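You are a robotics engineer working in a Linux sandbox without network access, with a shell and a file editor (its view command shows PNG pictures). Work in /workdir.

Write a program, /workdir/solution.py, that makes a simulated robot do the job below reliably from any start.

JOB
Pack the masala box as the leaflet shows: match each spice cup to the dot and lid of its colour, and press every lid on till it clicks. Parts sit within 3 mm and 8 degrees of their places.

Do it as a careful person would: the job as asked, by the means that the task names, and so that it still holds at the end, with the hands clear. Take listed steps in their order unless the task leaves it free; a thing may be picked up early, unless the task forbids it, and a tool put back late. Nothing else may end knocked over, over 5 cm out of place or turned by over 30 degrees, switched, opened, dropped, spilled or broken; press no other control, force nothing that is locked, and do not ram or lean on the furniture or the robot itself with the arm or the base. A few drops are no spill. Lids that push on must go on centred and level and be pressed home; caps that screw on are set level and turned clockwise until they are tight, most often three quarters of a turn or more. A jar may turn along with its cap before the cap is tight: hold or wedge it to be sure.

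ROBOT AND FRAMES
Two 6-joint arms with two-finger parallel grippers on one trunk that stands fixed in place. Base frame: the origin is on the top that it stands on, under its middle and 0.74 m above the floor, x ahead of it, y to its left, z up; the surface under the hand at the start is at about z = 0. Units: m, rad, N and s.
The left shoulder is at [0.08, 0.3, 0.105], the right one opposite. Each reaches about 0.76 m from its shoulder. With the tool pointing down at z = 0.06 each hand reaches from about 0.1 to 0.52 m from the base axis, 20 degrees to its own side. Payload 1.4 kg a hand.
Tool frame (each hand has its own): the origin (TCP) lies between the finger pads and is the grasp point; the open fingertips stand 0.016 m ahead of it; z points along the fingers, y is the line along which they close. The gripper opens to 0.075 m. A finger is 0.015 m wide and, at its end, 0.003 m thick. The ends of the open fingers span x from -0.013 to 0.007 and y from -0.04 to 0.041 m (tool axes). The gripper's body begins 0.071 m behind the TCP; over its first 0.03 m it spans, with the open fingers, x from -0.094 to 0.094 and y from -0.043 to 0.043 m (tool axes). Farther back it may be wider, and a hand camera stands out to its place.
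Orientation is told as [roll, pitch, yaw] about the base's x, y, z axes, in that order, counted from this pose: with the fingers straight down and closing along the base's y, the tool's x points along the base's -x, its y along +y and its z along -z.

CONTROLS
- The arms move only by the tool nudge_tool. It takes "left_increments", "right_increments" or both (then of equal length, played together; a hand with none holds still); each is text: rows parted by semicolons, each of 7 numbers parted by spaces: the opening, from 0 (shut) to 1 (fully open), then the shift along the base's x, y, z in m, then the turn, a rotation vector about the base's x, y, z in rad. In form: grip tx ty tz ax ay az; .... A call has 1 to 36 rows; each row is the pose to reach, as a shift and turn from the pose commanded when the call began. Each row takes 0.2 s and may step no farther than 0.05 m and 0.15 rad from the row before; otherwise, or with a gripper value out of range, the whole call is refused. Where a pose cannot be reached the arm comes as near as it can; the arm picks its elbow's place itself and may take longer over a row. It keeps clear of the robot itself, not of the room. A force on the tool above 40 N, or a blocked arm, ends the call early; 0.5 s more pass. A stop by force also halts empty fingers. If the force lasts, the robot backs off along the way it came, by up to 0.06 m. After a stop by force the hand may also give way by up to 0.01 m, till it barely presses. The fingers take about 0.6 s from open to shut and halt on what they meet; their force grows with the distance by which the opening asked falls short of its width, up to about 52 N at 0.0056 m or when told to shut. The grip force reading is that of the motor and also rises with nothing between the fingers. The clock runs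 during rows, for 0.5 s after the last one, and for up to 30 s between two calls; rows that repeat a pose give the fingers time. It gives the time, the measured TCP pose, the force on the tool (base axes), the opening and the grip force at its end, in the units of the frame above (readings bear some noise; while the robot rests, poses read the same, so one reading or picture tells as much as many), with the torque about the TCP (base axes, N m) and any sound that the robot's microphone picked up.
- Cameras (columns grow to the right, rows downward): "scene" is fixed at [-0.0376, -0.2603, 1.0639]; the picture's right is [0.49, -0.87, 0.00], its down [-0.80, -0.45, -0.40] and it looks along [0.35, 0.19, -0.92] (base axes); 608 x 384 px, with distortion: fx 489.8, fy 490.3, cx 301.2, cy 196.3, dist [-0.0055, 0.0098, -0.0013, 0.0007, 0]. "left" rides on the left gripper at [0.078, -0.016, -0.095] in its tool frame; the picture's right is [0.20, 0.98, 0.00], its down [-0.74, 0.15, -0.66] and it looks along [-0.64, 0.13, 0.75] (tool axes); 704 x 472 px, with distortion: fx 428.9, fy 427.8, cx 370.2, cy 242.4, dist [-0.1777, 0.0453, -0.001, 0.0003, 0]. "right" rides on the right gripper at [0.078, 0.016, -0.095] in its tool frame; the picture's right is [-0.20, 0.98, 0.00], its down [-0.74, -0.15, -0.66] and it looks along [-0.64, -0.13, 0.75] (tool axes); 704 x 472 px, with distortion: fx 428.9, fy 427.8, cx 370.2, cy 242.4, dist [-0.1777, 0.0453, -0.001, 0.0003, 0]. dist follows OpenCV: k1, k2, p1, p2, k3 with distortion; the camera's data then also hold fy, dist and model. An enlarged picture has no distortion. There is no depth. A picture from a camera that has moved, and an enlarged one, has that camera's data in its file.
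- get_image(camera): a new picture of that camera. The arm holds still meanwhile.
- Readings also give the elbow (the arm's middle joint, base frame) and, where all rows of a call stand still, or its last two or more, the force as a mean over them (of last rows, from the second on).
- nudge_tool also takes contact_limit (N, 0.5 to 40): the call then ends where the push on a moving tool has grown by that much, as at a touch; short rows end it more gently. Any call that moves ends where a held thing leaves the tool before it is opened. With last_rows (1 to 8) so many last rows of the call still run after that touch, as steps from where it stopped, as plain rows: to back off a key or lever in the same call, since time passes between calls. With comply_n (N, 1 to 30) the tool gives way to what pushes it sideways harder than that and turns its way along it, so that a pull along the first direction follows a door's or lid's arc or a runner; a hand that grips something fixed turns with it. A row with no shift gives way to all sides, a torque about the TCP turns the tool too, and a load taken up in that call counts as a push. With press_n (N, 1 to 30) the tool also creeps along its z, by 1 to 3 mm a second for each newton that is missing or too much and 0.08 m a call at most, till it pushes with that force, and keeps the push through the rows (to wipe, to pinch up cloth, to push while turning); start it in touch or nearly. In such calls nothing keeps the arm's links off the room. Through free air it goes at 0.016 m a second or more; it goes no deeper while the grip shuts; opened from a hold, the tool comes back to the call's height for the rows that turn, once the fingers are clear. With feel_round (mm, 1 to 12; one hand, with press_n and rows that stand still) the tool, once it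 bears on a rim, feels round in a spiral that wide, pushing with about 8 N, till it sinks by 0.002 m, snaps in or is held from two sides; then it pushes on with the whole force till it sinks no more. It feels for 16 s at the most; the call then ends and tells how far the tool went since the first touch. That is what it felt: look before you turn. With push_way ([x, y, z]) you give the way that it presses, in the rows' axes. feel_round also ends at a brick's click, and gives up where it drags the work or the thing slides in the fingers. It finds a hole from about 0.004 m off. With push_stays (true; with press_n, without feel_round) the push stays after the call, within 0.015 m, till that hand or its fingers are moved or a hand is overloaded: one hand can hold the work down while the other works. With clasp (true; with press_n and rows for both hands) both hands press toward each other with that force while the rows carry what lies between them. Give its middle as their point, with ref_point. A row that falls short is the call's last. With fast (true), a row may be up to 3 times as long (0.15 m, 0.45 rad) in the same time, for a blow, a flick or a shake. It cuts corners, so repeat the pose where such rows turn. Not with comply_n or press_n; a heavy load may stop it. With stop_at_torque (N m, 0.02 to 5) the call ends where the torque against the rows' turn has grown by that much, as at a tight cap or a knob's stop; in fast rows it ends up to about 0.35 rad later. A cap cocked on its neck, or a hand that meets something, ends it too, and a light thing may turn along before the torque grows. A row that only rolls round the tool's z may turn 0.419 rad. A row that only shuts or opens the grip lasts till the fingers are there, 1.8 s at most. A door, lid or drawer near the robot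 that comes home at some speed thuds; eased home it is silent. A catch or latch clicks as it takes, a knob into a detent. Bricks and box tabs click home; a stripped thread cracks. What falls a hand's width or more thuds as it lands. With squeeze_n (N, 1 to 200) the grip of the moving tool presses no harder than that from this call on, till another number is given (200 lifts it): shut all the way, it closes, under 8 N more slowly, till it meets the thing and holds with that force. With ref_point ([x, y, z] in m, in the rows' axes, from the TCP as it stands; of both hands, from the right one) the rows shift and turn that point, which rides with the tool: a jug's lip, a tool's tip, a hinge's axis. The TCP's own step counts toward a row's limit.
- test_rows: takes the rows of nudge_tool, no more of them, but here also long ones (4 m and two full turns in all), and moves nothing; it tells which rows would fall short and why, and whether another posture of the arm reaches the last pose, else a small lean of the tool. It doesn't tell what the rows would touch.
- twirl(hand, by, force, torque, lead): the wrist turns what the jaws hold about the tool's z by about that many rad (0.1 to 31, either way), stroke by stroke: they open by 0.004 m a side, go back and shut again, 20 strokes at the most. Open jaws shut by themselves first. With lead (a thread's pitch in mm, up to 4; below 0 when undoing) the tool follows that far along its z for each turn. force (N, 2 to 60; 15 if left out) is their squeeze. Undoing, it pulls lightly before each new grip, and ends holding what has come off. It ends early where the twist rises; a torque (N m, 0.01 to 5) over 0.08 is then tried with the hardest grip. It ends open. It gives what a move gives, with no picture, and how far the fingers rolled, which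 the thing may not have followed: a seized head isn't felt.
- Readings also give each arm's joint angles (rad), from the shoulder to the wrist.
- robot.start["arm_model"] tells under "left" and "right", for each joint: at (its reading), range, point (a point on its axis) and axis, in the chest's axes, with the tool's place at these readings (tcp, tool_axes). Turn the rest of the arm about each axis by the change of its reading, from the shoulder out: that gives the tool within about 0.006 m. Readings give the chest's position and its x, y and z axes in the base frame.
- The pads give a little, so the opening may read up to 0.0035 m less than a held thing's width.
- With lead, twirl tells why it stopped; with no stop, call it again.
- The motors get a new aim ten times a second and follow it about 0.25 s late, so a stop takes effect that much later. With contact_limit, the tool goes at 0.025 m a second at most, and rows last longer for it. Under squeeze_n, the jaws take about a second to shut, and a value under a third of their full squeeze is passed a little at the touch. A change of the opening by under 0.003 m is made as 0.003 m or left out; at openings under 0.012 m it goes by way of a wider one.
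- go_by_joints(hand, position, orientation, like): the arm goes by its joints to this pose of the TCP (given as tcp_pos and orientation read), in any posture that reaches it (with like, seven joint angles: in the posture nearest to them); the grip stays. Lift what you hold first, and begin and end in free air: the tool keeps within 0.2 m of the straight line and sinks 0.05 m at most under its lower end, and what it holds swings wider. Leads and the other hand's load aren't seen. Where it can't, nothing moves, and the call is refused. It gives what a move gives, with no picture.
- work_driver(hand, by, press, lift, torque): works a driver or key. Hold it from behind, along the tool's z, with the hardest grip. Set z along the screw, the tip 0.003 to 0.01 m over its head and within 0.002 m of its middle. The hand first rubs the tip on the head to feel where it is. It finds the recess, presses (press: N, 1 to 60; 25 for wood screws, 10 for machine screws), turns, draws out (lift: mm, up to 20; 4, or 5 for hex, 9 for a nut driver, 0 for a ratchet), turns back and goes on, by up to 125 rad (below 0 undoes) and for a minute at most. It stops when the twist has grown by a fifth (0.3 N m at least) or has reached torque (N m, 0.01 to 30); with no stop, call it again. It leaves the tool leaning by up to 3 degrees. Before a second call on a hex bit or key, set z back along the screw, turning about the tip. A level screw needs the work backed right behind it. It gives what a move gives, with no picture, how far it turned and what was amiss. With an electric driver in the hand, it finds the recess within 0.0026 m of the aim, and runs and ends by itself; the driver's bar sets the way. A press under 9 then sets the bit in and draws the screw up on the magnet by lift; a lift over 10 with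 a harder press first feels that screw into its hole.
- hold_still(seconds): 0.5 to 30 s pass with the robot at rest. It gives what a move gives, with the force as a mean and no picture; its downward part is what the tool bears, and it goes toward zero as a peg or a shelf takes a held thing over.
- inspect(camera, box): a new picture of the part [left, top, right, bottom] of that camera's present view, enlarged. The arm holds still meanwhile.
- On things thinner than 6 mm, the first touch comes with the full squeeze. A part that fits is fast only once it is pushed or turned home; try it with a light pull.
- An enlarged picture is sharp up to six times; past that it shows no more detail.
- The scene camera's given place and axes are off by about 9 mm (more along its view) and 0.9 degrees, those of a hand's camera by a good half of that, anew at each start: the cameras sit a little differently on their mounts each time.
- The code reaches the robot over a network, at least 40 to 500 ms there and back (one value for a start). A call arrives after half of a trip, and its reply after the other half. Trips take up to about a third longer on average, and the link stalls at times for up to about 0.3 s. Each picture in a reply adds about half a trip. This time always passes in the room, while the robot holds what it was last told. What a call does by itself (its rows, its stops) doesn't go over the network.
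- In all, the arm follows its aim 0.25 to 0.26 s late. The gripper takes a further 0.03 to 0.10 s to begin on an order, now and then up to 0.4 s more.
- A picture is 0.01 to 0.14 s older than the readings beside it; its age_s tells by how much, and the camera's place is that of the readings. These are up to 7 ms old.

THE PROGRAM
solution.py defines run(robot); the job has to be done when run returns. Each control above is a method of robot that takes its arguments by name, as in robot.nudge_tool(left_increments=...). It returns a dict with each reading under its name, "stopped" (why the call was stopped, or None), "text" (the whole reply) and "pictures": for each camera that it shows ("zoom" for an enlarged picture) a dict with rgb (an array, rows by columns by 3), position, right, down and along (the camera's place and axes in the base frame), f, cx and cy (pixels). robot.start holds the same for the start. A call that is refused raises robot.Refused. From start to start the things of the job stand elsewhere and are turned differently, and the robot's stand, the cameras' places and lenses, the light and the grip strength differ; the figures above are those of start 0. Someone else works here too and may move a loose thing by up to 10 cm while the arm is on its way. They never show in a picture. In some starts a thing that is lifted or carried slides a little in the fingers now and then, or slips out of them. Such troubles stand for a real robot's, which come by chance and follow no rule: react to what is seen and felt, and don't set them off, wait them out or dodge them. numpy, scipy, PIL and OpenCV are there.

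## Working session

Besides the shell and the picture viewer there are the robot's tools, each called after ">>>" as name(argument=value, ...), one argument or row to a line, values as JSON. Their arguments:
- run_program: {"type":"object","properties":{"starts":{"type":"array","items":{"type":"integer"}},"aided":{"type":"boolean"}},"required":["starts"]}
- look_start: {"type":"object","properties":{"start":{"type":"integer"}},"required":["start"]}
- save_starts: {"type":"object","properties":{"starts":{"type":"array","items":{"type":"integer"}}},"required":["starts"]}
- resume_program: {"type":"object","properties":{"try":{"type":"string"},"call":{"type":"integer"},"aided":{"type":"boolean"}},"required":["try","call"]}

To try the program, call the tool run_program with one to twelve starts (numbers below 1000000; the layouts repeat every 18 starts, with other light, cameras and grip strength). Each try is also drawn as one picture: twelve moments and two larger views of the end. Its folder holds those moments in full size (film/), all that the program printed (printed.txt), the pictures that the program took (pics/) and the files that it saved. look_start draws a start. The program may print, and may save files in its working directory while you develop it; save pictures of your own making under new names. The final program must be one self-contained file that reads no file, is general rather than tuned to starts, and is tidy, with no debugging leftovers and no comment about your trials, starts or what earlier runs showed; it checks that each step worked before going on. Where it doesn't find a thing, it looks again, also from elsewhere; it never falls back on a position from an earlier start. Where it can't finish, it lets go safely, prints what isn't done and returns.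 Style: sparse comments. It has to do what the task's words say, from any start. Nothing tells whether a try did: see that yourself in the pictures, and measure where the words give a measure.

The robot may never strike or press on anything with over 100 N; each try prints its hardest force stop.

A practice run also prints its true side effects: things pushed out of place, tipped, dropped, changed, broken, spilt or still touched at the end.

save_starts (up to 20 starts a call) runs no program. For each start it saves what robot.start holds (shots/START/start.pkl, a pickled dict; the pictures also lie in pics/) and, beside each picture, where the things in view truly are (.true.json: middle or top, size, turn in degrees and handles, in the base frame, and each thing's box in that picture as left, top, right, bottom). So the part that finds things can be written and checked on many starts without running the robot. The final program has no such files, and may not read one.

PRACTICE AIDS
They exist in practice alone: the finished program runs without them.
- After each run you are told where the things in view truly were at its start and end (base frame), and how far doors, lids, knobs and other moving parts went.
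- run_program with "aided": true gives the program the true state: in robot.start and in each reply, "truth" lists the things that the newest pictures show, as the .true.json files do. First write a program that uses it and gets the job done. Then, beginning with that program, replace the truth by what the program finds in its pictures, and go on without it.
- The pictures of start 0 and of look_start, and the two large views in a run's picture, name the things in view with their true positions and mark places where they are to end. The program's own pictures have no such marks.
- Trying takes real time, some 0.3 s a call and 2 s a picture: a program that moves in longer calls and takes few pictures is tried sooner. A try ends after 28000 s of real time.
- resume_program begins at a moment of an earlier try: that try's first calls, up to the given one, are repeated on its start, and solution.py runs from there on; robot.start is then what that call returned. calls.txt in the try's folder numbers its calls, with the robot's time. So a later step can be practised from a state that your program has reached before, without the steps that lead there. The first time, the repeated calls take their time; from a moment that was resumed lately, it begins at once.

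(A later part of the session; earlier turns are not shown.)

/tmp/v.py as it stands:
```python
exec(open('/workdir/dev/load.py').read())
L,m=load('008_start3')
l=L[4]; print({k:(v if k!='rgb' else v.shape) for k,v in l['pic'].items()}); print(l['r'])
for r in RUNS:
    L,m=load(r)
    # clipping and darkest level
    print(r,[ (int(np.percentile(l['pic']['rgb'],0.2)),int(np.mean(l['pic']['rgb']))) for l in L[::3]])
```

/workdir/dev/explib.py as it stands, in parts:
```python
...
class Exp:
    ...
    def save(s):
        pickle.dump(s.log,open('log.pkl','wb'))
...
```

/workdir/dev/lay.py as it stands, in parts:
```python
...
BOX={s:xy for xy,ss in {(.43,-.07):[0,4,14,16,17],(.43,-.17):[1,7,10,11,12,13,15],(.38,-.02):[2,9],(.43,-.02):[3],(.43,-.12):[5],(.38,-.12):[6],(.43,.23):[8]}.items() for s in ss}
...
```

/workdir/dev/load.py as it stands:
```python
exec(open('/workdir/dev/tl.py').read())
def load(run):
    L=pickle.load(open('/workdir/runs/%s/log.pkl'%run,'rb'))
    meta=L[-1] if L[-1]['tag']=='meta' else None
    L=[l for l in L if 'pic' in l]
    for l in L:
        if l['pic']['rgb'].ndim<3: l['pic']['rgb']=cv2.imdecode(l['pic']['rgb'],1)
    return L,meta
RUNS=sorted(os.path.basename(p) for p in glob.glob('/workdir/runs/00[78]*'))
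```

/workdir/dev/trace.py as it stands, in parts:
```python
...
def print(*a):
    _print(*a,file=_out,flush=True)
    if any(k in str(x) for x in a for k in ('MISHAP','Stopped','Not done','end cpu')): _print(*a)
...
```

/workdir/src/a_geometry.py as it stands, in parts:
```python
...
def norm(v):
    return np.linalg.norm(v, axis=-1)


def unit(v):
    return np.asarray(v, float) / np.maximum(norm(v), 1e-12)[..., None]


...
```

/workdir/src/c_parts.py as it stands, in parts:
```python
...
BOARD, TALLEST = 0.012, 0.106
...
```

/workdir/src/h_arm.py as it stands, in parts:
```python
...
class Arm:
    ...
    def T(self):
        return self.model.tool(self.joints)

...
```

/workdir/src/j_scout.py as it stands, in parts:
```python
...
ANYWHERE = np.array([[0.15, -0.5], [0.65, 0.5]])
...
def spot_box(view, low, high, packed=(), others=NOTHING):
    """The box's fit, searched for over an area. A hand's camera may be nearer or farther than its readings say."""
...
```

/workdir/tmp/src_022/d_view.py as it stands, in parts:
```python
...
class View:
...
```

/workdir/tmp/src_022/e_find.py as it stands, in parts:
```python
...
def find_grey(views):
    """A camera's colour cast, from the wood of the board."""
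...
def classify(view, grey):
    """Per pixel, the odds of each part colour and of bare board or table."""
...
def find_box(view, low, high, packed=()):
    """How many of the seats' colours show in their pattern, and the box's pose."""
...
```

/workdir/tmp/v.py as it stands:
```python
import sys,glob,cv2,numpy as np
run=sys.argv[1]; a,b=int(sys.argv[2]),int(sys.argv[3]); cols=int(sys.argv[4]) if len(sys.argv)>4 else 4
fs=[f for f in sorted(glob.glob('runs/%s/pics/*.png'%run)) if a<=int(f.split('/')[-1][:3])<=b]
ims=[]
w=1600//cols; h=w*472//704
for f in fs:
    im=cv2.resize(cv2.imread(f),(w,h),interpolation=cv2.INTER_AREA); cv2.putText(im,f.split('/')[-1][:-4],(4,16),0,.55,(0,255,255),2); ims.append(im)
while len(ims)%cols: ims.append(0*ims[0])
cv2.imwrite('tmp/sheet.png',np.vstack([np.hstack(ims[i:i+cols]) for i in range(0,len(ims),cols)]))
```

>>> run_program(
  starts=[404,413,414,415,416,417,418,419,420,421,422,423],
)

```text
start 404: the program ran to its end; ended at 675 s after 436 calls; force stops 0; side effects: none; picture: runs/036_start404/film.png
truly, at the start (base frame, m): turmeric cup middle [0.495, 0.4, 0.03], turned -90.0 degrees; chilli cup middle [0.4, 0.58, 0.03], turned -90.0 degrees; fennel cup middle [0.495, 0.49, 0.03], turned -90.0 degrees; salt cup middle [0.4, 0.4, 0.03], turned -90.0 degrees; mustard cup middle [0.495, 0.58, 0.03], turned -90.0 degrees; cumin cup middle [0.203, 0.509, 0.025], turned 76.0 degrees; coriander cup middle [0.407, 0.51, 0.03], turned 5.0 degrees; spice spoon middle [0.271, -0.13, 0.059], turned -90.0 degrees; spice cup lid middle [0.249, 0.291, 0.025], turned 49.0 degrees; spice cup lid middle [0.313, 0.478, 0.025], turned -172.0 degrees; spice cup lid middle [0.265, 0.05, 0.025], turned -90.0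 degrees; spice cup lid middle [0.228, -0.029, 0.025], turned 1.0 degrees; spice cup lid middle [0.273, 0.151, 0.025], turned 83.0 degrees; spice cup lid middle [0.313, 0.588, 0.025], turned -98.0 degrees; spice cup lid middle [0.207, 0.398, 0.021], turned 80.0 degrees; masala box lid middle [0.448, -0.119, 0.042], turned 6.0 degrees
truly, at the end (base frame, m): turmeric cup middle [0.434, 0.23, 0.034], turned -114.0 degrees; chilli cup middle [0.433, 0.166, 0.034], turned 131.0 degrees; fennel cup middle [0.488, 0.197, 0.034], turned -127.0 degrees; salt cup middle [0.488, 0.26, 0.034], turned -61.0 degrees; mustard cup middle [0.434, 0.293, 0.034], turned 166.0 degrees; cumin cup middle [0.379, 0.261, 0.034], turned 44.0 degrees; spice spoon middle [0.435, 0.108, 0.063], turned -89.0 degrees; spice cup lid middle [0.434, 0.23, 0.058], turned 21.0 degrees; spice cup lid middle [0.433, 0.166, 0.058], turned 132.0 degrees; spice cup lid middle [0.488, 0.197, 0.058], turned -51.0 degrees; spice cup lid middle [0.488, 0.26, 0.058], turned 60.0 degrees; spice cup lid middle [0.434, 0.293, 0.058], turned 114.0 degrees; spice cup lid middle [0.379, 0.261, 0.058], turned -152.0 degrees; spice cup lid middle [0.379, 0.197, 0.058], turned 69.0 degrees; masala box lid middle [0.433, 0.23, 0.073], turned 43.0 degrees; ghee pot middle [0.205, -0.625, 0.021], turned -90.0 degrees
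 674.5 end cpu 94 pics 100 calls 420 packed 16

start 413: the program ran to its end; ended at 600 s after 310 calls; force stops 0; side effects: none; picture: runs/036_start413/film.png
truly, at the start (base frame, m): turmeric cup middle [0.495, 0.1, 0.03], turned -90.0 degrees; chilli cup middle [0.37, 0.315, 0.03], turned -77.0 degrees; fennel cup middle [0.503, 0.201, 0.03], turned 110.0 degrees; salt cup middle [0.412, 0.121, 0.03], turned -173.0 degrees; mustard cup middle [0.419, 0.221, 0.03], turned -82.0 degrees; cumin cup middle [0.305, 0.1, 0.03], turned -90.0 degrees; coriander cup middle [0.328, 0.188, 0.03], turned 7.0 degrees; spice spoon middle [0.271, -0.43, 0.059], turned -90.0 degrees; spice cup lid middle [0.208, 0.003, 0.022], turned 85.0 degrees; spice cup lid middle [0.221, 0.189, 0.025], turned -108.0 degrees; spice cup lid middle [0.395, -0.265, 0.025], turned -162.0 degrees; spice cup lid middle [0.265, -0.34, 0.025], turned -90.0 degrees; spice cup lid middle [0.287, -0.256, 0.025], turned 157.0 degrees; spice cup lid middle [0.284, 0.32, 0.025], turned -82.0 degrees; spice cup lid middle [0.269, -0.159, 0.025], turned 53.0 degrees; masala box lid middle [0.448, -0.438, 0.041], turned -5.0 degrees
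truly, at the end (base frame, m): turmeric cup middle [0.431, -0.07, 0.034], turned -111.0 degrees; chilli cup middle [0.431, -0.133, 0.034], turned -149.0 degrees; fennel cup middle [0.13, -0.068, 0.026], turned 84.0 degrees; salt cup middle [0.485, -0.038, 0.034], turned 168.0 degrees; mustard cup middle [0.43, -0.007, 0.034], turned -140.0 degrees; cumin cup middle [0.376, -0.039, 0.034], turned -58.0 degrees; coriander cup middle [0.376, -0.102, 0.034], turned -23.0 degrees; spice spoon middle [0.271, -0.43, 0.059], turned -90.0 degrees; spice cup lid middle [0.208, 0.003, 0.022], turned 85.0 degrees; spice cup lid middle [0.221, 0.189, 0.025], turned -108.0 degrees; spice cup lid middle [0.395, -0.265, 0.025], turned -162.0 degrees; spice cup lid middle [0.265, -0.34, 0.025], turned -90.0 degrees; spice cup lid middle [0.287, -0.256, 0.025], turned 157.0 degrees; spice cup lid middle [0.284, 0.32, 0.025], turned -82.0 degrees; spice cup lid middle [0.269, -0.159, 0.025], turned 53.0 degrees; masala box lid middle [0.448, -0.438, 0.041], turned -5.0 degrees
 185.7 #102 MISHAP ('cup', 'green') it slipped out of the fingers
 207.9 #113 MISHAP ('cup', 'green') it is not where it was
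Not done: the green cup, the yellow lid, the red lid, the green lid, the white lid, the black lid, the blue lid, the orange lid, the glass lid, the spoon. Stopped because of the green cup: it is nowhere to be seen.
 599.4 end cpu 156 pics 91 calls 302 packed 6

start 414: the program ran to its end; ended at 688 s after 481 calls; force stops 0; side effects: none; picture: runs/036_start414/film.png
truly, at the start (base frame, m): turmeric cup middle [0.495, 0.119, 0.03], turned -111.0 degrees; chilli cup middle [0.354, 0.342, 0.026], turned 5.0 degrees; fennel cup middle [0.303, 0.238, 0.03], turned 50.0 degrees; salt cup middle [0.402, 0.075, 0.03], turned 14.0 degrees; mustard cup middle [0.534, 0.294, 0.03], turned -78.0 degrees; cumin cup middle [0.486, 0.22, 0.03], turned 98.0 degrees; coriander cup middle [0.205, 0.335, 0.025], turned 128.0 degrees; spice spoon middle [0.271, -0.43, 0.059], turned -90.0 degrees; spice cup lid middle [0.265, -0.07, 0.025], turned -90.0 degrees; spice cup lid middle [0.223, 0.141, 0.025], turned -78.0 degrees; spice cup lid middle [0.26, -0.21, 0.025], turned -131.0 degrees; spice cup lid middle [0.214, -0.405, 0.024], turned -172.0 degrees; spice cup lid middle [0.32, 0.093, 0.025], turned -172.0 degrees; spice cup lid middle [0.214, 0.237, 0.024], turned 101.0 degrees; spice cup lid middle [0.265, 0.018, 0.025], turned -90.0 degrees; masala box lid middle [0.428, -0.35, 0.042], turned -90.0 degrees
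truly, at the end (base frame, m): turmeric cup middle [0.432, -0.069, 0.034], turned -134.0 degrees; chilli cup middle [0.432, -0.133, 0.034], turned -114.0 degrees; fennel cup middle [0.486, -0.1, 0.034], turned -61.0 degrees; salt cup middle [0.486, -0.037, 0.034], turned -3.0 degrees; mustard cup middle [0.431, -0.006, 0.034], turned -147.0 degrees; cumin cup middle [0.377, -0.037, 0.034], turned 98.0 degrees; coriander cup middle [0.377, -0.1, 0.034], turned -41.0 degrees; spice spoon middle [0.433, -0.191, 0.063], turned -89.0 degrees; spice cup lid middle [0.432, -0.069, 0.058], turned -108.0 degrees; spice cup lid middle [0.432, -0.133, 0.058], turned -123.0 degrees; spice cup lid middle [0.486, -0.1, 0.058], turned -131.0 degrees; spice cup lid middle [0.486, -0.037, 0.058], turned -26.0 degrees; spice cup lid middle [0.431, -0.006, 0.058], turned 170.0 degrees; spice cup lid middle [0.377, -0.037, 0.058], turned -66.0 degrees; spice cup lid middle [0.377, -0.1, 0.058], turned -114.0 degrees; masala box lid middle [0.431, -0.07, 0.073], turned -49.0 degrees
 305.6 #195 MISHAP ('cup', 'orange') it is not where it was
 477.1 #315 MISHAP ('lid', 'white') the robot is in its own way
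 687.5 end cpu 95 pics 111 calls 462 packed 16

start 415: the program ran to its end; ended at 61 s after 34 calls; force stops 0; side effects: none; picture: runs/036_start415/film.png
truly, at the start (base frame, m): turmeric cup middle [0.495, 0.0, 0.03], turned -90.0 degrees; chilli cup middle [0.4, 0.221, 0.03], turned 170.0 degrees; fennel cup middle [0.495, 0.09, 0.03], turned -90.0 degrees; salt cup middle [0.42, 0.007, 0.03], turned 30.0 degrees; mustard cup middle [0.539, 0.228, 0.03], turned 103.0 degrees; cumin cup middle [0.305, 0.0, 0.03], turned -90.0 degrees; coriander cup middle [0.405, 0.138, 0.03], turned 67.0 degrees; spice spoon middle [0.271, -0.53, 0.059], turned -90.0 degrees; spice cup lid middle [0.215, 0.001, 0.024], turned 61.0 degrees; spice cup lid middle [0.29, 0.09, 0.025], turned -90.0 degrees; spice cup lid middle [0.243, -0.346, 0.025], turned 180.0 degrees; spice cup lid middle [0.267, -0.465, 0.025], turned -90.0 degrees; spice cup lid middle [0.265, -0.26, 0.025], turned -90.0 degrees; spice cup lid middle [0.277, -0.114, 0.025], turned 31.0 degrees; masala box lid middle [0.428, -0.45, 0.042], turned -90.0 degrees; masala box middle [0.43, -0.184, 0.032], turned -90.0 degrees
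truly, at the end (base frame, m): turmeric cup middle [0.495, 0.0, 0.03], turned -90.0 degrees; chilli cup middle [0.4, 0.221, 0.03], turned 170.0 degrees; fennel cup middle [0.495, 0.09, 0.03], turned -90.0 degrees; salt cup middle [0.42, 0.007, 0.03], turned 30.0 degrees; mustard cup middle [0.539, 0.228, 0.03], turned 103.0 degrees; cumin cup middle [0.305, 0.0, 0.03], turned -90.0 degrees; coriander cup middle [0.405, 0.138, 0.03], turned 67.0 degrees; spice spoon middle [0.271, -0.53, 0.059], turned -90.0 degrees; spice cup lid middle [0.215, 0.001, 0.024], turned 61.0 degrees; spice cup lid middle [0.29, 0.09, 0.025], turned -90.0 degrees; spice cup lid middle [0.243, -0.346, 0.025], turned 180.0 degrees; spice cup lid middle [0.267, -0.465, 0.025], turned -90.0 degrees; spice cup lid middle [0.265, -0.26, 0.025], turned -90.0 degrees; spice cup lid middle [0.277, -0.114, 0.025], turned 31.0 degrees; masala box lid middle [0.428, -0.45, 0.042], turned -90.0 degrees; spice parts board middle [0.38, -0.17, 0.017], turned -90.0 degrees
  14.2 #9 MISHAP None the pictures of the box do not agree
  32.6 #20 MISHAP None the pictures of the box do not agree
  52.4 #32 MISHAP None the pictures of the box do not agree
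Not done: the yellow cup, the red cup, the green cup, the white cup, the black cup, the blue cup, the orange cup, the yellow lid, the red lid, the green lid, the white lid, the black lid, the blue lid, the orange lid, the glass lid, the spoon. Stopped because of the pictures of the box do not agree.
  60.5 end cpu 5 pics 14 calls 34 packed 0

start 416: the program ran to its end; ended at 695 s after 491 calls; force stops 0; side effects: none; picture: runs/036_start416/film.png
truly, at the start (base frame, m): turmeric cup middle [0.45, 0.129, 0.03], turned 11.0 degrees; chilli cup middle [0.341, 0.393, 0.026], turned -153.0 degrees; fennel cup middle [0.433, 0.219, 0.03], turned 79.0 degrees; salt cup middle [0.363, 0.138, 0.03], turned 89.0 degrees; mustard cup middle [0.472, 0.302, 0.03], turned -134.0 degrees; cumin cup middle [0.16, 0.241, 0.027], turned 4.0 degrees; coriander cup middle [0.252, 0.258, 0.03], turned 169.0 degrees; spice spoon middle [0.221, -0.38, 0.059], turned -90.0 degrees; spice cup lid middle [0.186, -0.013, 0.025], turned -11.0 degrees; spice cup lid middle [0.172, 0.161, 0.025], turned 176.0 degrees; spice cup lid middle [0.157, -0.21, 0.021], turned -143.0 degrees; spice cup lid middle [0.19, -0.312, 0.025], turned -2.0 degrees; spice cup lid middle [0.215, -0.11, 0.025], turned -90.0 degrees; spice cup lid middle [0.187, 0.366, 0.024], turned -42.0 degrees; spice cup lid middle [0.215, 0.068, 0.025], turned -90.0 degrees; masala box lid middle [0.378, -0.3, 0.042], turned -90.0 degrees
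truly, at the end (base frame, m): turmeric cup middle [0.381, -0.02, 0.034], turned -31.0 degrees; chilli cup middle [0.381, -0.082, 0.034], turned 88.0 degrees; fennel cup middle [0.435, -0.051, 0.034], turned 78.0 degrees; salt cup middle [0.436, 0.012, 0.034], turned 84.0 degrees; mustard cup middle [0.38, 0.043, 0.034], turned 158.0 degrees; cumin cup middle [0.327, 0.011, 0.034], turned 16.0 degrees; coriander cup middle [0.325, -0.052, 0.034], turned 180.0 degrees; spice spoon middle [0.382, -0.14, 0.063], turned -90.0 degrees; spice cup lid middle [0.381, -0.02, 0.058], turned 12.0 degrees; spice cup lid middle [0.381, -0.082, 0.058], turned 129.0 degrees; spice cup lid middle [0.435, -0.051, 0.058], turned 137.0 degrees; spice cup lid middle [0.436, 0.012, 0.058], turned -4.0 degrees; spice cup lid middle [0.38, 0.043, 0.058], turned -59.0 degrees; spice cup lid middle [0.327, 0.011, 0.058], turned -77.0 degrees; spice cup lid middle [0.325, -0.052, 0.058], turned -85.0 degrees; masala box lid middle [0.381, -0.02, 0.073], turned -48.0 degrees
 449.9 #292 MISHAP ('lid', 'white') the robot is in its own way
 481.4 #314 MISHAP ('lid', 'white') it cannot be set there as it is held
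 695.0 end cpu 97 pics 109 calls 472 packed 16

start 417: the program ran to its end; ended at 681 s after 488 calls; force stops 0; side effects: none; picture: runs/036_start417/film.png
truly, at the start (base frame, m): turmeric cup middle [0.495, 0.15, 0.03], turned -90.0 degrees; chilli cup middle [0.204, 0.387, 0.025], turned 92.0 degrees; fennel cup middle [0.549, 0.316, 0.027], turned -167.0 degrees; salt cup middle [0.4, 0.15, 0.03], turned -90.0 degrees; mustard cup middle [0.285, 0.379, 0.03], turned -77.0 degrees; cumin cup middle [0.408, 0.375, 0.03], turned -87.0 degrees; coriander cup middle [0.4, 0.24, 0.03], turned -90.0 degrees; spice spoon middle [0.271, -0.38, 0.059], turned -90.0 degrees; spice cup lid middle [0.265, -0.02, 0.025], turned -90.0 degrees; spice cup lid middle [0.206, 0.181, 0.021], turned 60.0 degrees; spice cup lid middle [0.244, -0.258, 0.025], turned 78.0 degrees; spice cup lid middle [0.21, -0.39, 0.022], turned -18.0 degrees; spice cup lid middle [0.374, -0.208, 0.025], turned -79.0 degrees; spice cup lid middle [0.305, 0.236, 0.025], turned -95.0 degrees; spice cup lid middle [0.207, 0.089, 0.021], turned -10.0 degrees; masala box lid middle [0.409, -0.399, 0.042], turned 94.0 degrees
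truly, at the end (base frame, m): turmeric cup middle [0.433, -0.019, 0.034], turned -112.0 degrees; chilli cup middle [0.433, -0.083, 0.034], turned -95.0 degrees; fennel cup middle [0.487, -0.051, 0.034], turned -177.0 degrees; salt cup middle [0.488, 0.011, 0.034], turned -87.0 degrees; mustard cup middle [0.433, 0.044, 0.034], turned -161.0 degrees; cumin cup middle [0.378, 0.012, 0.034], turned -104.0 degrees; coriander cup middle [0.379, -0.051, 0.034], turned -75.0 degrees; spice spoon middle [0.433, -0.14, 0.063], turned -96.0 degrees; spice cup lid middle [0.433, -0.019, 0.058], turned -107.0 degrees; spice cup lid middle [0.433, -0.083, 0.058], turned 17.0 degrees; spice cup lid middle [0.487, -0.051, 0.058], turned 115.0 degrees; spice cup lid middle [0.488, 0.011, 0.058], turned 173.0 degrees; spice cup lid middle [0.433, 0.044, 0.058], turned -52.0 degrees; spice cup lid middle [0.378, 0.012, 0.058], turned -122.0 degrees; spice cup lid middle [0.379, -0.051, 0.058], turned 0.0 degrees; masala box lid middle [0.433, -0.019, 0.073], turned 146.0 degrees
 460.4 #311 MISHAP ('lid', 'white') it cannot be set there as it is held
 681.3 end cpu 107 pics 114 calls 471 packed 16

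start 418: the program ran to its end; ended at 672 s after 491 calls; force stops 0; side effects: none; picture: runs/036_start418/film.png
truly, at the start (base frame, m): turmeric cup middle [0.479, 0.091, 0.03], turned -170.0 degrees; chilli cup middle [0.421, 0.327, 0.03], turned -94.0 degrees; fennel cup middle [0.495, 0.19, 0.03], turned -90.0 degrees; salt cup middle [0.4, 0.1, 0.03], turned -90.0 degrees; mustard cup middle [0.528, 0.259, 0.03], turned 8.0 degrees; cumin cup middle [0.298, 0.157, 0.03], turned 89.0 degrees; coriander cup middle [0.21, 0.106, 0.027], turned 121.0 degrees; spice spoon middle [0.271, -0.43, 0.059], turned -90.0 degrees; spice cup lid middle [0.267, -0.047, 0.025], turned -93.0 degrees; spice cup lid middle [0.401, 0.19, 0.025], turned -44.0 degrees; spice cup lid middle [0.214, -0.241, 0.023], turned -160.0 degrees; spice cup lid middle [0.262, -0.373, 0.025], turned 5.0 degrees; spice cup lid middle [0.265, -0.16, 0.025], turned -90.0 degrees; spice cup lid middle [0.273, 0.336, 0.024], turned -58.0 degrees; spice cup lid middle [0.206, 0.239, 0.021], turned 20.0 degrees; masala box lid middle [0.463, -0.449, 0.04], turned -162.0 degrees
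truly, at the end (base frame, m): chilli cup middle [0.43, -0.132, 0.034], turned -159.0 degrees; salt cup middle [0.487, -0.039, 0.034], turned -88.0 degrees; coriander cup middle [0.377, -0.1, 0.034], turned 97.0 degrees; spice cup lid middle [0.431, -0.068, 0.058], turned -113.0 degrees; spice cup lid middle [0.43, -0.132, 0.058], turned -93.0 degrees; spice cup lid middle [0.485, -0.102, 0.058], turned -16.0 degrees; spice cup lid middle [0.487, -0.039, 0.058], turned 116.0 degrees; spice cup lid middle [0.431, -0.005, 0.058], turned -88.0 degrees; spice cup lid middle [0.377, -0.037, 0.058], turned -117.0 degrees; spice cup lid middle [0.377, -0.1, 0.058], turned -51.0 degrees; masala box lid middle [0.431, -0.069, 0.073], turned -109.0 degrees; spice parts board middle [0.38, -0.07, 0.017], turned -90.0 degrees
 244.7 #155 MISHAP ('cup', 'black') it slipped out of the fingers
 672.3 end cpu 96 pics 115 calls 471 packed 16

start 419: the program ran to its end; ended at 803 s after 495 calls; force stops 0; side effects: none; picture: runs/036_start419/film.png
truly, at the start (base frame, m): turmeric cup middle [0.495, 0.05, 0.03], turned -90.0 degrees; chilli cup middle [0.433, 0.257, 0.03], turned -50.0 degrees; fennel cup middle [0.204, 0.113, 0.025], turned -141.0 degrees; salt cup middle [0.413, 0.056, 0.03], turned 115.0 degrees; mustard cup middle [0.538, 0.256, 0.03], turned 5.0 degrees; cumin cup middle [0.319, 0.122, 0.03], turned 107.0 degrees; coriander cup middle [0.4, 0.14, 0.03], turned -90.0 degrees; spice spoon middle [0.271, -0.48, 0.059], turned -90.0 degrees; spice cup lid middle [0.265, -0.12, 0.025], turned -90.0 degrees; spice cup lid middle [0.503, 0.16, 0.025], turned -16.0 degrees; spice cup lid middle [0.265, -0.3, 0.025], turned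 -90.0 degrees; spice cup lid middle [0.21, -0.521, 0.019], turned 91.0 degrees; spice cup lid middle [0.265, -0.21, 0.025], turned -90.0 degrees; spice cup lid middle [0.247, 0.208, 0.025], turned -89.0 degrees; spice cup lid middle [0.278, -0.011, 0.025], turned 100.0 degrees; masala box lid middle [0.428, -0.4, 0.042], turned -90.0 degrees
truly, at the end (base frame, m): turmeric cup middle [0.432, -0.119, 0.034], turned -110.0 degrees; chilli cup middle [0.432, -0.183, 0.034], turned -117.0 degrees; fennel cup middle [0.486, -0.151, 0.034], turned 165.0 degrees; salt cup middle [0.486, -0.088, 0.034], turned 117.0 degrees; mustard cup middle [0.432, -0.057, 0.034], turned -65.0 degrees; cumin cup middle [0.377, -0.089, 0.034], turned 42.0 degrees; coriander cup middle [0.377, -0.152, 0.034], turned -87.0 degrees; spice spoon middle [0.431, -0.241, 0.063], turned -90.0 degrees; spice cup lid middle [0.432, -0.119, 0.058], turned -108.0 degrees; spice cup lid middle [0.432, -0.183, 0.058], turned -65.0 degrees; spice cup lid middle [0.486, -0.151, 0.058], turned -59.0 degrees; spice cup lid middle [0.486, -0.088, 0.058], turned 172.0 degrees; spice cup lid middle [0.432, -0.057, 0.058], turned -80.0 degrees; spice cup lid middle [0.377, -0.089, 0.058], turned -132.0 degrees; spice cup lid middle [0.377, -0.152, 0.058], turned 70.0 degrees; masala box lid middle [0.431, -0.12, 0.073], turned -48.0 degrees
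 111.2 #41 MISHAP ('cup', 'yellow') the hand does not get there
 389.5 #210 MISHAP ('cup', 'orange') the hand does not get there
 803.3 end cpu 106 pics 107 calls 475 packed 16

start 420: the program ran to its end; ended at 588 s after 441 calls; force stops 0; side effects: none; picture: runs/036_start420/film.png
truly, at the start (base frame, m): turmeric cup middle [0.445, 0.05, 0.03], turned -90.0 degrees; chilli cup middle [0.35, 0.23, 0.03], turned -90.0 degrees; fennel cup middle [0.445, 0.14, 0.03], turned -90.0 degrees; salt cup middle [0.35, 0.05, 0.03], turned -90.0 degrees; mustard cup middle [0.456, 0.275, 0.03], turned -141.0 degrees; cumin cup middle [0.255, 0.05, 0.03], turned -90.0 degrees; coriander cup middle [0.377, 0.157, 0.03], turned 97.0 degrees; spice cup lid middle [0.215, -0.12, 0.025], turned -90.0 degrees; spice cup lid middle [0.217, 0.135, 0.025], turned 106.0 degrees; spice cup lid middle [0.215, -0.3, 0.025], turned -90.0 degrees; spice cup lid middle [0.222, -0.384, 0.025], turned 8.0 degrees; spice cup lid middle [0.217, -0.199, 0.025], turned 77.0 degrees; spice cup lid middle [0.242, 0.272, 0.025], turned 124.0 degrees; spice cup lid middle [0.159, -0.014, 0.022], turned -32.0 degrees; masala box lid middle [0.378, -0.4, 0.042], turned -90.0 degrees; masala box middle [0.38, -0.134, 0.032], turned -90.0 degrees
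truly, at the end (base frame, m): turmeric cup middle [0.38, -0.118, 0.034], turned -113.0 degrees; chilli cup middle [0.38, -0.181, 0.034], turned -144.0 degrees; fennel cup middle [0.435, -0.15, 0.034], turned 119.0 degrees; salt cup middle [0.435, -0.087, 0.034], turned -102.0 degrees; mustard cup middle [0.381, -0.055, 0.034], turned 155.0 degrees; cumin cup middle [0.327, -0.088, 0.034], turned -43.0 degrees; coriander cup middle [0.325, -0.15, 0.034], turned 67.0 degrees; spice spoon middle [0.38, -0.241, 0.063], turned -90.0 degrees; spice cup lid middle [0.38, -0.118, 0.058], turned -111.0 degrees; spice cup lid middle [0.38, -0.181, 0.058], turned 56.0 degrees; spice cup lid middle [0.435, -0.15, 0.058], turned -40.0 degrees; spice cup lid middle [0.435, -0.087, 0.058], turned 84.0 degrees; spice cup lid middle [0.381, -0.055, 0.058], turned 102.0 degrees; spice cup lid middle [0.327, -0.088, 0.058], turned 55.0 degrees; spice cup lid middle [0.325, -0.15, 0.058], turned -63.0 degrees; masala box lid middle [0.38, -0.119, 0.073], turned -44.0 degrees
 587.6 end cpu 90 pics 101 calls 424 packed 16

start 421: the program ran to its end; ended at 853 s after 512 calls; force stops 0; side effects: none; picture: runs/036_start421/film.png
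truly, at the start (base frame, m): turmeric cup middle [0.495, 0.0, 0.03], turned -90.0 degrees; chilli cup middle [0.356, 0.226, 0.03], turned -2.0 degrees; fennel cup middle [0.52, 0.136, 0.03], turned 75.0 degrees; salt cup middle [0.412, -0.01, 0.03], turned -163.0 degrees; mustard cup middle [0.533, 0.246, 0.025], turned 22.0 degrees; cumin cup middle [0.224, 0.064, 0.03], turned 1.0 degrees; coriander cup middle [0.207, 0.192, 0.026], turned 95.0 degrees; spice cup lid middle [0.207, -0.162, 0.021], turned -47.0 degrees; spice cup lid middle [0.304, 0.124, 0.025], turned 171.0 degrees; spice cup lid middle [0.231, -0.407, 0.025], turned 28.0 degrees; spice cup lid middle [0.215, -0.269, 0.024], turned -64.0 degrees; spice cup lid middle [0.411, 0.095, 0.025], turned 22.0 degrees; spice cup lid middle [0.209, -0.021, 0.022], turned 16.0 degrees; masala box lid middle [0.456, -0.546, 0.04], turned 24.0 degrees; masala box middle [0.43, -0.184, 0.032], turned -90.0 degrees; spice parts board middle [0.38, -0.17, 0.017], turned -90.0 degrees
truly, at the end (base frame, m): turmeric cup middle [0.432, -0.171, 0.034], turned -134.0 degrees; chilli cup middle [0.432, -0.232, 0.034], turned -19.0 degrees; fennel cup middle [0.487, -0.202, 0.034], turned -23.0 degrees; salt cup middle [0.487, -0.138, 0.034], turned -162.0 degrees; mustard cup middle [0.432, -0.107, 0.034], turned -8.0 degrees; spice spoon middle [0.432, -0.291, 0.063], turned -88.0 degrees; spice cup lid middle [0.432, -0.171, 0.058], turned -47.0 degrees; spice cup lid middle [0.432, -0.232, 0.058], turned 120.0 degrees; spice cup lid middle [0.487, -0.202, 0.058], turned 86.0 degrees; spice cup lid middle [0.487, -0.138, 0.058], turned -18.0 degrees; spice cup lid middle [0.432, -0.107, 0.058], turned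 -25.0 degrees; spice cup lid middle [0.378, -0.138, 0.058], turned 0.0 degrees; spice cup lid middle [0.377, -0.202, 0.058], turned -23.0 degrees; masala box lid middle [0.432, -0.17, 0.073], turned 76.0 degrees; spice parts board middle [0.38, -0.17, 0.017], turned -90.0 degrees; masala box middle [0.432, -0.184, 0.032], turned -90.0 degrees
 143.8 #51 MISHAP ('cup', 'yellow') the hand does not get there
 160.2 #61 MISHAP ('cup', 'yellow') the hand does not get there
 852.4 end cpu 100 pics 119 calls 491 packed 16

start 422: the program ran to its end; ended at 624 s after 413 calls; force stops 0; side effects: none; picture: runs/036_start422/film.png
truly, at the start (base frame, m): turmeric cup middle [0.495, 0.4, 0.03], turned -90.0 degrees; chilli cup middle [0.4, 0.58, 0.03], turned -90.0 degrees; fennel cup middle [0.495, 0.49, 0.03], turned -90.0 degrees; salt cup middle [0.4, 0.4, 0.03], turned -90.0 degrees; mustard cup middle [0.495, 0.58, 0.03], turned -90.0 degrees; cumin cup middle [0.203, 0.509, 0.025], turned 76.0 degrees; coriander cup middle [0.407, 0.51, 0.03], turned 5.0 degrees; spice spoon middle [0.271, -0.13, 0.059], turned -90.0 degrees; spice cup lid middle [0.249, 0.291, 0.025], turned 49.0 degrees; spice cup lid middle [0.313, 0.478, 0.025], turned -172.0 degrees; spice cup lid middle [0.265, 0.05, 0.025], turned -90.0 degrees; spice cup lid middle [0.228, -0.029, 0.025], turned 1.0 degrees; spice cup lid middle [0.273, 0.151, 0.025], turned 83.0 degrees; spice cup lid middle [0.313, 0.588, 0.025], turned -98.0 degrees; spice cup lid middle [0.207, 0.398, 0.021], turned 80.0 degrees; masala box lid middle [0.448, -0.119, 0.042], turned 6.0 degrees
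truly, at the end (base frame, m): turmeric cup middle [0.433, 0.229, 0.034], turned -113.0 degrees; chilli cup middle [0.433, 0.165, 0.034], turned 141.0 degrees; fennel cup middle [0.487, 0.196, 0.034], turned -125.0 degrees; salt cup middle [0.488, 0.261, 0.034], turned -61.0 degrees; mustard cup middle [0.433, 0.291, 0.034], turned 167.0 degrees; cumin cup middle [0.378, 0.26, 0.034], turned 35.0 degrees; spice spoon middle [0.433, 0.108, 0.063], turned -91.0 degrees; spice cup lid middle [0.433, 0.229, 0.058], turned 20.0 degrees; spice cup lid middle [0.433, 0.165, 0.058], turned 133.0 degrees; spice cup lid middle [0.487, 0.196, 0.058], turned -50.0 degrees; spice cup lid middle [0.488, 0.261, 0.058], turned 60.0 degrees; spice cup lid middle [0.433, 0.291, 0.058], turned 118.0 degrees; spice cup lid middle [0.378, 0.26, 0.058], turned -150.0 degrees; spice cup lid middle [0.379, 0.197, 0.058], turned 68.0 degrees; masala box lid middle [0.433, 0.229, 0.073], turned 43.0 degrees; ghee pot middle [0.205, -0.625, 0.021], turned -90.0 degrees
 623.7 end cpu 87 pics 95 calls 397 packed 16

start 423: the program ran to its end; ended at 592 s after 445 calls; force stops 0; side effects: none; picture: runs/036_start423/film.png
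truly, at the start (base frame, m): turmeric cup middle [0.445, 0.15, 0.03], turned -90.0 degrees; chilli cup middle [0.35, 0.33, 0.03], turned -90.0 degrees; fennel cup middle [0.468, 0.241, 0.03], turned 73.0 degrees; salt cup middle [0.363, 0.202, 0.03], turned 140.0 degrees; mustard cup middle [0.445, 0.33, 0.03], turned -90.0 degrees; cumin cup middle [0.255, 0.15, 0.03], turned -90.0 degrees; coriander cup middle [0.193, 0.358, 0.03], turned -86.0 degrees; spice spoon middle [0.221, -0.38, 0.059], turned -90.0 degrees; spice cup lid middle [0.215, -0.02, 0.025], turned -90.0 degrees; spice cup lid middle [0.225, 0.223, 0.025], turned 1.0 degrees; spice cup lid middle [0.189, -0.21, 0.025], turned -83.0 degrees; spice cup lid middle [0.208, -0.307, 0.025], turned -48.0 degrees; spice cup lid middle [0.232, -0.126, 0.025], turned 5.0 degrees; spice cup lid middle [0.267, 0.327, 0.025], turned 0.0 degrees; spice cup lid middle [0.178, 0.149, 0.025], turned -175.0 degrees; masala box lid middle [0.449, -0.371, 0.039], turned -179.0 degrees
truly, at the end (base frame, m): turmeric cup middle [0.382, -0.021, 0.034], turned -125.0 degrees; chilli cup middle [0.382, -0.083, 0.034], turned -166.0 degrees; fennel cup middle [0.436, -0.052, 0.034], turned 67.0 degrees; salt cup middle [0.437, 0.011, 0.034], turned -169.0 degrees; mustard cup middle [0.381, 0.042, 0.034], turned -163.0 degrees; cumin cup middle [0.327, 0.011, 0.034], turned -60.0 degrees; coriander cup middle [0.327, -0.051, 0.034], turned -142.0 degrees; spice spoon middle [0.381, -0.142, 0.063], turned -89.0 degrees; spice cup lid middle [0.382, -0.021, 0.058], turned -72.0 degrees; spice cup lid middle [0.382, -0.083, 0.058], turned -53.0 degrees; spice cup lid middle [0.436, -0.052, 0.058], turned -54.0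 degrees; spice cup lid middle [0.437, 0.011, 0.058], turned 75.0 degrees; spice cup lid middle [0.381, 0.042, 0.058], turned 34.0 degrees; spice cup lid middle [0.327, 0.011, 0.058], turned -53.0 degrees; spice cup lid middle [0.327, -0.051, 0.058], turned 152.0 degrees; masala box lid middle [0.381, -0.02, 0.073], turned -128.0 degrees
 592.3 end cpu 93 pics 100 calls 429 packed 16
```

```bash
cd /workdir; cat runs/036_start415/trace.txt | cut -c1-150; python tmp/v.py 036_start415 0 40 4
```

```text
  14.2 calibrate 0 [236.7  69.3  12. ] -131.6 0
  14.2 #9 MISHAP None the pictures of the box do not agree
  32.6 calibrate 0 [236.5  69.6  12. ] -131.5 0
  32.6 #20 MISHAP None the pictures of the box do not agree
  52.4 calibrate 0 [240.2  67.9  12. ] -131.6 0
  52.4 #32 MISHAP None the pictures of the box do not agree
Not done: the yellow cup, the red cup, the green cup, the white cup, the black cup, the blue cup, the orange cup, the yellow lid, the red lid, the gre
  60.5 end cpu 5 pics 14 calls 34 packed 0
```

View /workdir/tmp/sheet.png

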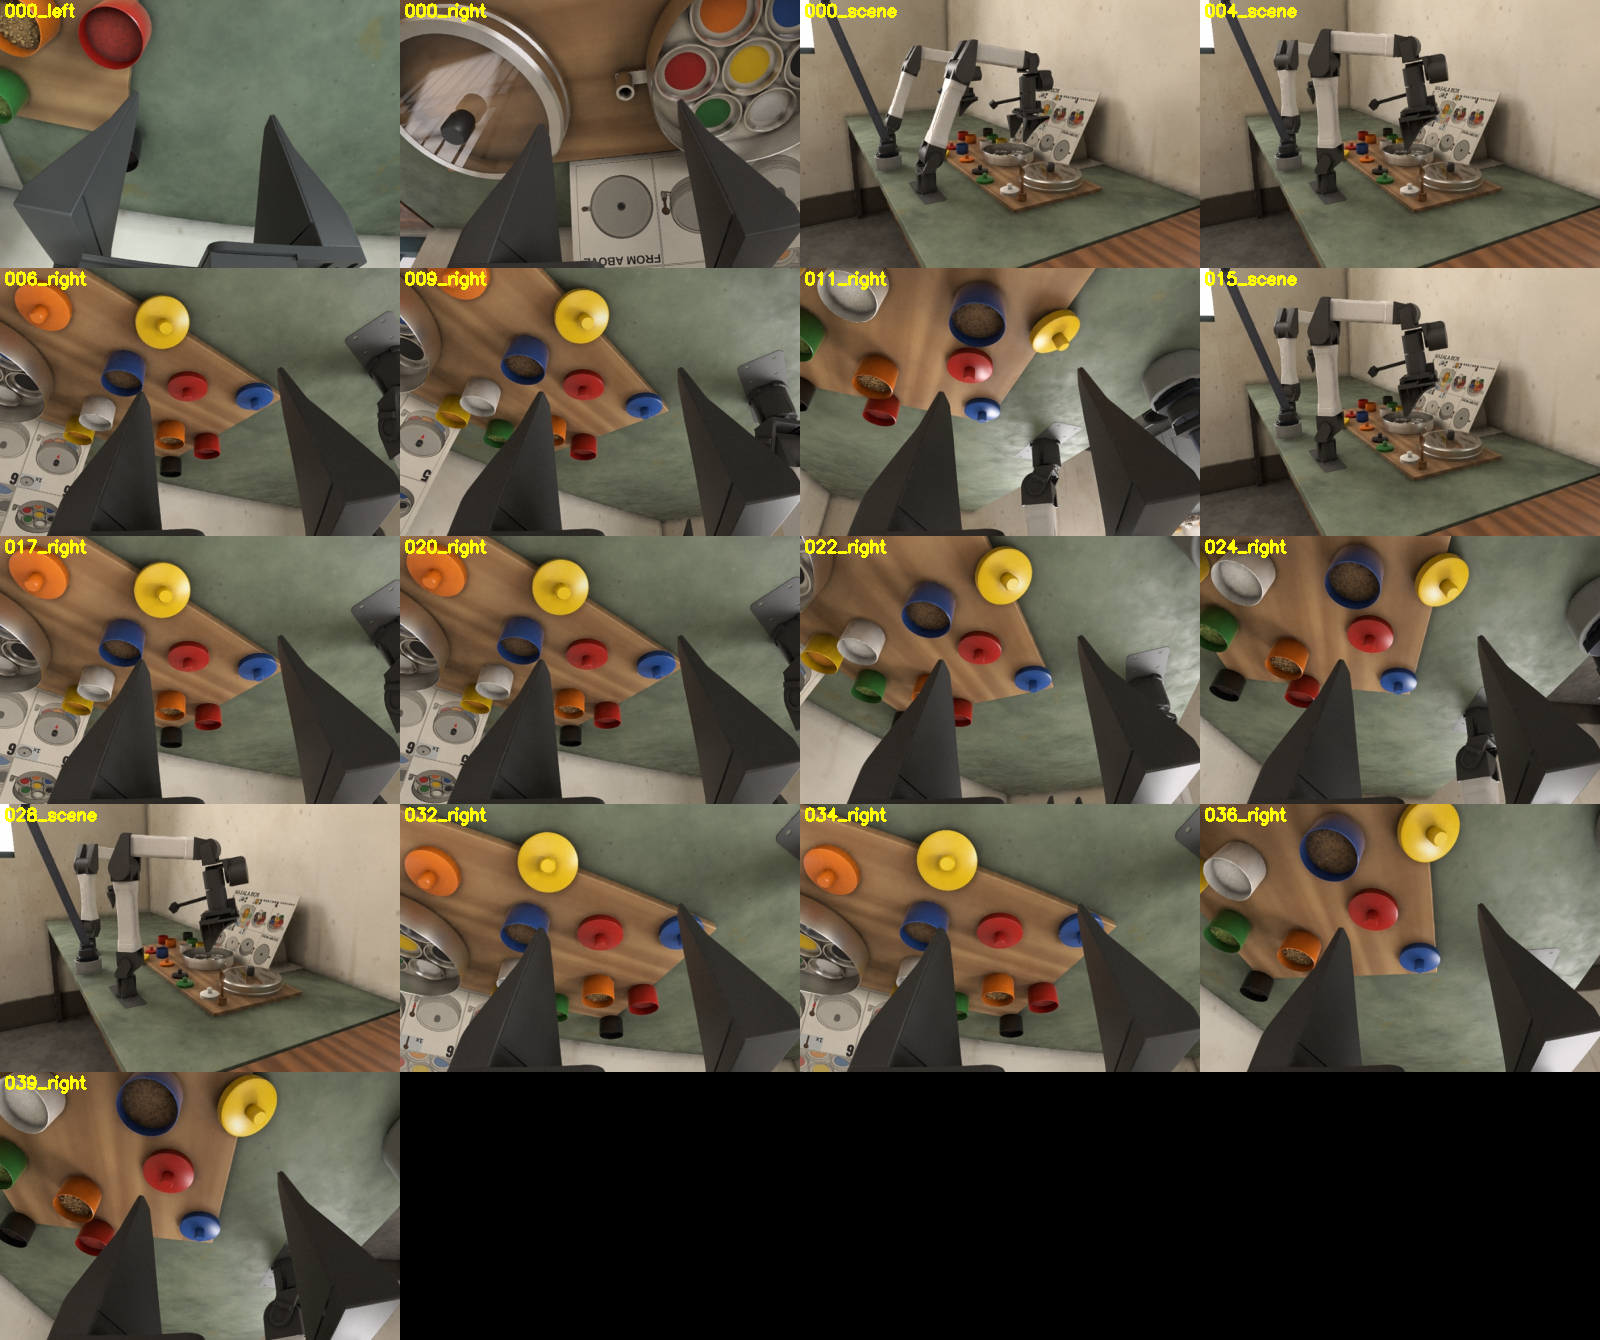

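```bash
cd /workdir; cat runs/036_start415/pics/000_scene.json; cat > dev/ev12.py <<'EOF'
# the box in the scene pictures at the start
exec(open('/workdir/dev/lay.py').read())
from PIL import Image
import re
from multiprocessing import Pool
np.set_printoptions(precision=2,suppress=True,linewidth=170)
def load_pic(f):
    j=json.load(open(f[:-3]+'json')); j=j.get('camera',j) if 'right' not in j else j
    return dict(j,rgb=np.array(Image.open(f).convert('RGB')))
def one(a):
    s,f=a; cv2.setNumThreads(1); v=View(load_pic(f)); classify(v,find_grey([v]))
    true=np.array([*BOX[s%18],BOARD]); sc,T=find_box(v,*ANYWHERE); fd=spot_box(v,*ANYWHERE)
    return s,norm((fd.T[:3,3]-true)[:2]),sc,fd.quality,fd.seen,fd.proof,np.degrees(np.arccos(unit(v.eye-fd.T[:3,3])[2])),norm(v.eye-fd.T[:3,3]),np.degrees(np.arctan2(fd.T[1,0],fd.T[0,0]))
if __name__=='__main__':
    F={}
    for f in sorted(glob.glob('/workdir/runs/*/pics/000_scene.png')+glob.glob('/workdir/shots/*/pics/000_scene.png')):
        m=re.search(r'(?:start|shots/)(\d+)/',f); F.setdefault(int(m.group(1)),f)
    R=np.array(Pool(2).map(one,sorted(F.items()))); np.save('/workdir/tmp/ev12.npy',R)
    good=R[:,1]<.04; acc=(R[:,3]>.45)&(R[:,4]>.6)
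    print(len(R),'true accepted',(good&acc).sum(),'true rejected',(good&~acc).sum(),'false accepted',(~good&acc).sum(),'false rejected',(~good&~acc).sum())
    print('start err score q seen proof slant dist yaw')
    print('true: score',np.percentile(R[good,2],[0,5,25,50]),'q',np.percentile(R[good,3],[0,5,25,50]),'slant',np.percentile(R[good,6],[50,75,95,100]))
    print(R[~good]); print(R[good&((R[:,2]<3.3)|(R[:,3]<.52))])
EOF
time python dev/ev12.py
```

```text
{"position": [-0.2201, -1.299, 0.3933], "right": [0.8863, -0.4632, 0.0], "down": [-0.0984, -0.1882, -0.9772], "along": [0.4526, 0.866, -0.2124], "f": 513.3, "cx": 301.2, "cy": 196.3, "fy": 513.8, "dist": [-0.0055, 0.0098, -0.0013, 0.0007, 0], "model": "radial", "age_s": 0.069}106 true accepted 71 true rejected 18 false accepted 3 false rejected 14
start err score q seen proof slant dist yaw
true: score [2.4  3.42 4.93 6.  ] q [0.2  0.33 0.49 0.57] slant [36.53 43.24 55.43 63.55]
[[   4.      0.31    2.41    0.16    1.     -1.9    40.83    1.31  -54.71]
 [   5.      0.34    2.9     0.18    1.     -2.07   55.41    2.42  -78.34]
 [  12.      0.32    4.24    0.39    1.      0.01   68.83    1.26  -59.95]
 [  15.      0.04    4.79    0.47    1.      3.48   51.71    1.93   -0.01]
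 [  38.      0.34    2.64    0.22    1.     -1.19   58.3     1.94  -12.02]
 [  55.      0.35    3.      0.17    1.     -2.19   42.03    2.      6.06]
 [  57.      0.34    3.07    0.19    1.     -0.74   75.38    1.75   11.84]
 [  66.      0.23    2.66    0.3     1.     -0.53   67.61    1.35 -179.49]
 [ 103.      0.37    3.      0.37    1.     -0.77   68.91    2.2  -113.6 ]
 [ 111.      0.05    4.95    0.44    1.      3.34   36.68    1.98   -0.03]
 [ 203.      0.3     2.99    0.32    1.     -0.9    58.29    2.51  138.1 ]
 [ 212.      0.05    6.      0.53    1.      4.49   26.48    1.61    0.08]
 [ 302.      0.05    3.8     0.36    1.      1.97   58.11    2.42    0.16]
 [ 306.      0.04    5.34    0.44    1.      3.88   37.6     1.89   -0.23]
 [ 410.      0.04    6.      0.63    1.      4.54   26.84    1.26    0.19]
 [ 415.      0.3     3.03    0.15    1.     -0.61   75.18    1.49   54.05]
 [ 423.      0.31    2.8     0.3     1.     -0.96   58.57    1.95   83.53]]
[[  1.     0.01   4.09   0.36   1.     1.42  35.37   1.87  -0.48]
 [  3.     0.03   4.74   0.33   1.     1.78  34.25   1.19   0.76]
 [  9.     0.02   4.28   0.41   1.     1.61  42.57   1.89  -0.42]
 [ 11.     0.02   4.93   0.37   1.     0.59  44.     1.6   -4.94]
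 [ 20.     0.03   6.     0.49   1.     3.72  43.5    1.52   0.48]
 [ 30.     0.01   5.08   0.46   1.     2.51  49.71   1.57  -0.05]
 [ 45.     0.01   4.66   0.34   1.     1.48  34.11   1.17   5.37]
 [ 47.     0.02   4.68   0.44   1.     1.86  44.88   1.58  -0.18]
 [ 60.     0.04   5.48   0.49   1.     3.73  50.96   1.92   0.01]
 [ 74.     0.02   4.41   0.42   1.     2.44  35.28   1.9    5.24]
 [ 77.     0.02   3.48   0.37   1.     0.43  52.11   1.49  -4.62]
 [106.     0.03   3.81   0.5    1.     3.19  56.34   1.88  -0.25]
 [109.     0.     2.92   0.32   1.    -0.28  34.75   1.48  -6.32]
 [206.     0.04   4.56   0.5    1.     3.14  57.16   1.53   0.01]
 [207.     0.02   2.47   0.2    1.    -1.01  36.53   1.15  -4.93]
 [210.     0.02   5.97   0.45   1.     3.19  44.27   1.98   0.06]
 [211.     0.02   3.39   0.39   1.     0.6   34.65   1.19   0.02]
 [213.     0.01   3.31   0.36   1.     0.45  35.36   1.55   0.41]
 [301.     0.02   2.4    0.29   1.    -0.72  35.23   1.54  -4.95]
 [307.     0.01   5.12   0.38   1.     1.33  35.8    1.87  -0.52]
 [308.     0.03   4.72   0.32   1.     1.79  54.31   1.11   0.03]
 [402.     0.03   5.61   0.52   1.     4.01  46.19   1.48  -1.29]
 [405.     0.     4.82   0.37   1.     2.09  45.36   1.88   0.6 ]
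 [417.     0.02   4.     0.24   1.     0.46  36.09   1.18   4.47]
 [418.     0.03   3.51   0.45   1.     2.22  63.55   1.54   0.05]
 [422.     0.02   4.57   0.46   1.     2.13  55.83   1.14  -1.19]]
real	0m13.524s
user	0m24.240s
sys	0m0.986s
```

```bash
cd /workdir; cat > tmp/t3.py <<'EOF'
exec(open('/workdir/dev/ev12.py').read().split("if __name__")[0])
import re
F={}
for f in sorted(glob.glob('/workdir/runs/*/pics/*_scene.png')):
    if '000_scene' in f: continue
    m=re.search(r'(\d+)_start(\d+)/pics/(\d+)',f)
    if int(m.group(3))<30 and int(m.group(1))>=14: F[f]=int(m.group(2))
R=np.array(Pool(2).map(one,[(s,f) for f,s in F.items()]))
print('start err score q seen proof slant dist yaw'); print(R)
EOF
python tmp/t3.py
```

```text
start err score q seen proof slant dist yaw
[[  29.      0.      6.      0.56    1.      3.82   40.58    1.21    0.3 ]
 [  38.      0.38    2.62    0.16    1.     -1.89   59.12    1.99   89.77]
 [  45.      0.01    6.      0.62    1.      4.68   34.09    1.17    0.24]
 [  47.      0.02    4.93    0.44    1.      2.1    44.9     1.58    0.43]
 [  55.      0.35    3.      0.2     1.     -2.44   41.81    1.99   11.59]
 [  57.      0.33    3.02    0.27    1.     -0.26   75.39    1.76   12.13]
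 [  66.      0.27    3.      0.19    1.     -0.59   71.84    1.66  114.05]
 [  74.      0.02    6.      0.56    1.      5.35   35.2     1.9     0.08]
 [  77.      0.02    4.48    0.55    1.      3.47   52.02    1.48    0.19]
 [ 103.      0.36    3.      0.39    1.     -0.48   68.84    2.19 -113.89]
 [ 109.      0.      4.      0.31    1.      1.89   34.71    1.48   -0.28]
 [ 111.      0.05    6.      0.54    1.      5.23   36.68    1.97   -0.13]
 [   5.      0.33    2.99    0.26    1.     -1.17   58.45    2.63  -83.96]
 [ 203.      0.29    2.99    0.32    1.     -0.8    58.25    2.51  144.14]
 [ 206.      0.04    4.62    0.48    1.      3.11   57.15    1.53   -0.04]
 [ 206.      0.04    4.62    0.49    1.      3.17   57.16    1.53   -0.06]
 [ 207.      0.01    6.      0.6     1.      3.93   36.75    1.16    0.57]
 [ 211.      0.02    5.3     0.39    1.      2.43   34.69    1.19    0.99]
 [ 213.      0.01    3.86    0.31    1.      1.16   35.4     1.55    1.3 ]
 [ 213.      0.01    3.86    0.31    1.      1.2    35.39    1.55    1.11]
 [ 301.      0.01    4.26    0.31    1.      1.9    35.09    1.54    0.4 ]
 [ 302.      0.05    3.8     0.37    1.      2.34   58.13    2.42    0.2 ]
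 [ 306.      0.04    5.37    0.52    1.      4.54   37.62    1.89   -0.88]
 [ 307.      0.01    3.32    0.27    1.      0.28   35.74    1.87   -0.6 ]
 [ 308.      0.03    2.97    0.24    1.      0.49   54.36    1.11    0.17]
 [ 404.      0.02    4.7     0.58    1.      3.39   56.72    1.17    0.19]
 [ 404.      0.02    4.71    0.57    1.      3.33   56.72    1.17    0.16]
 [ 405.      0.      2.73    0.31    1.      0.22   45.37    1.88    0.58]
 [ 415.      0.31    3.61    0.57    1.      0.72   75.03    1.49 -131.59]
 [ 415.      0.31    3.56    0.57    1.      0.79   75.03    1.49 -131.55]
 [ 415.      0.3     3.61    0.55    1.      0.82   75.02    1.49 -131.63]
 [ 417.      0.02    6.      0.59    1.      4.48   36.1     1.18   -0.38]
 [ 418.      0.25    3.      0.16    1.     -0.88   66.82    1.75  144.09]
 [ 423.      0.04    4.      0.52    1.      3.7    56.99    1.86   -0.17]]
```

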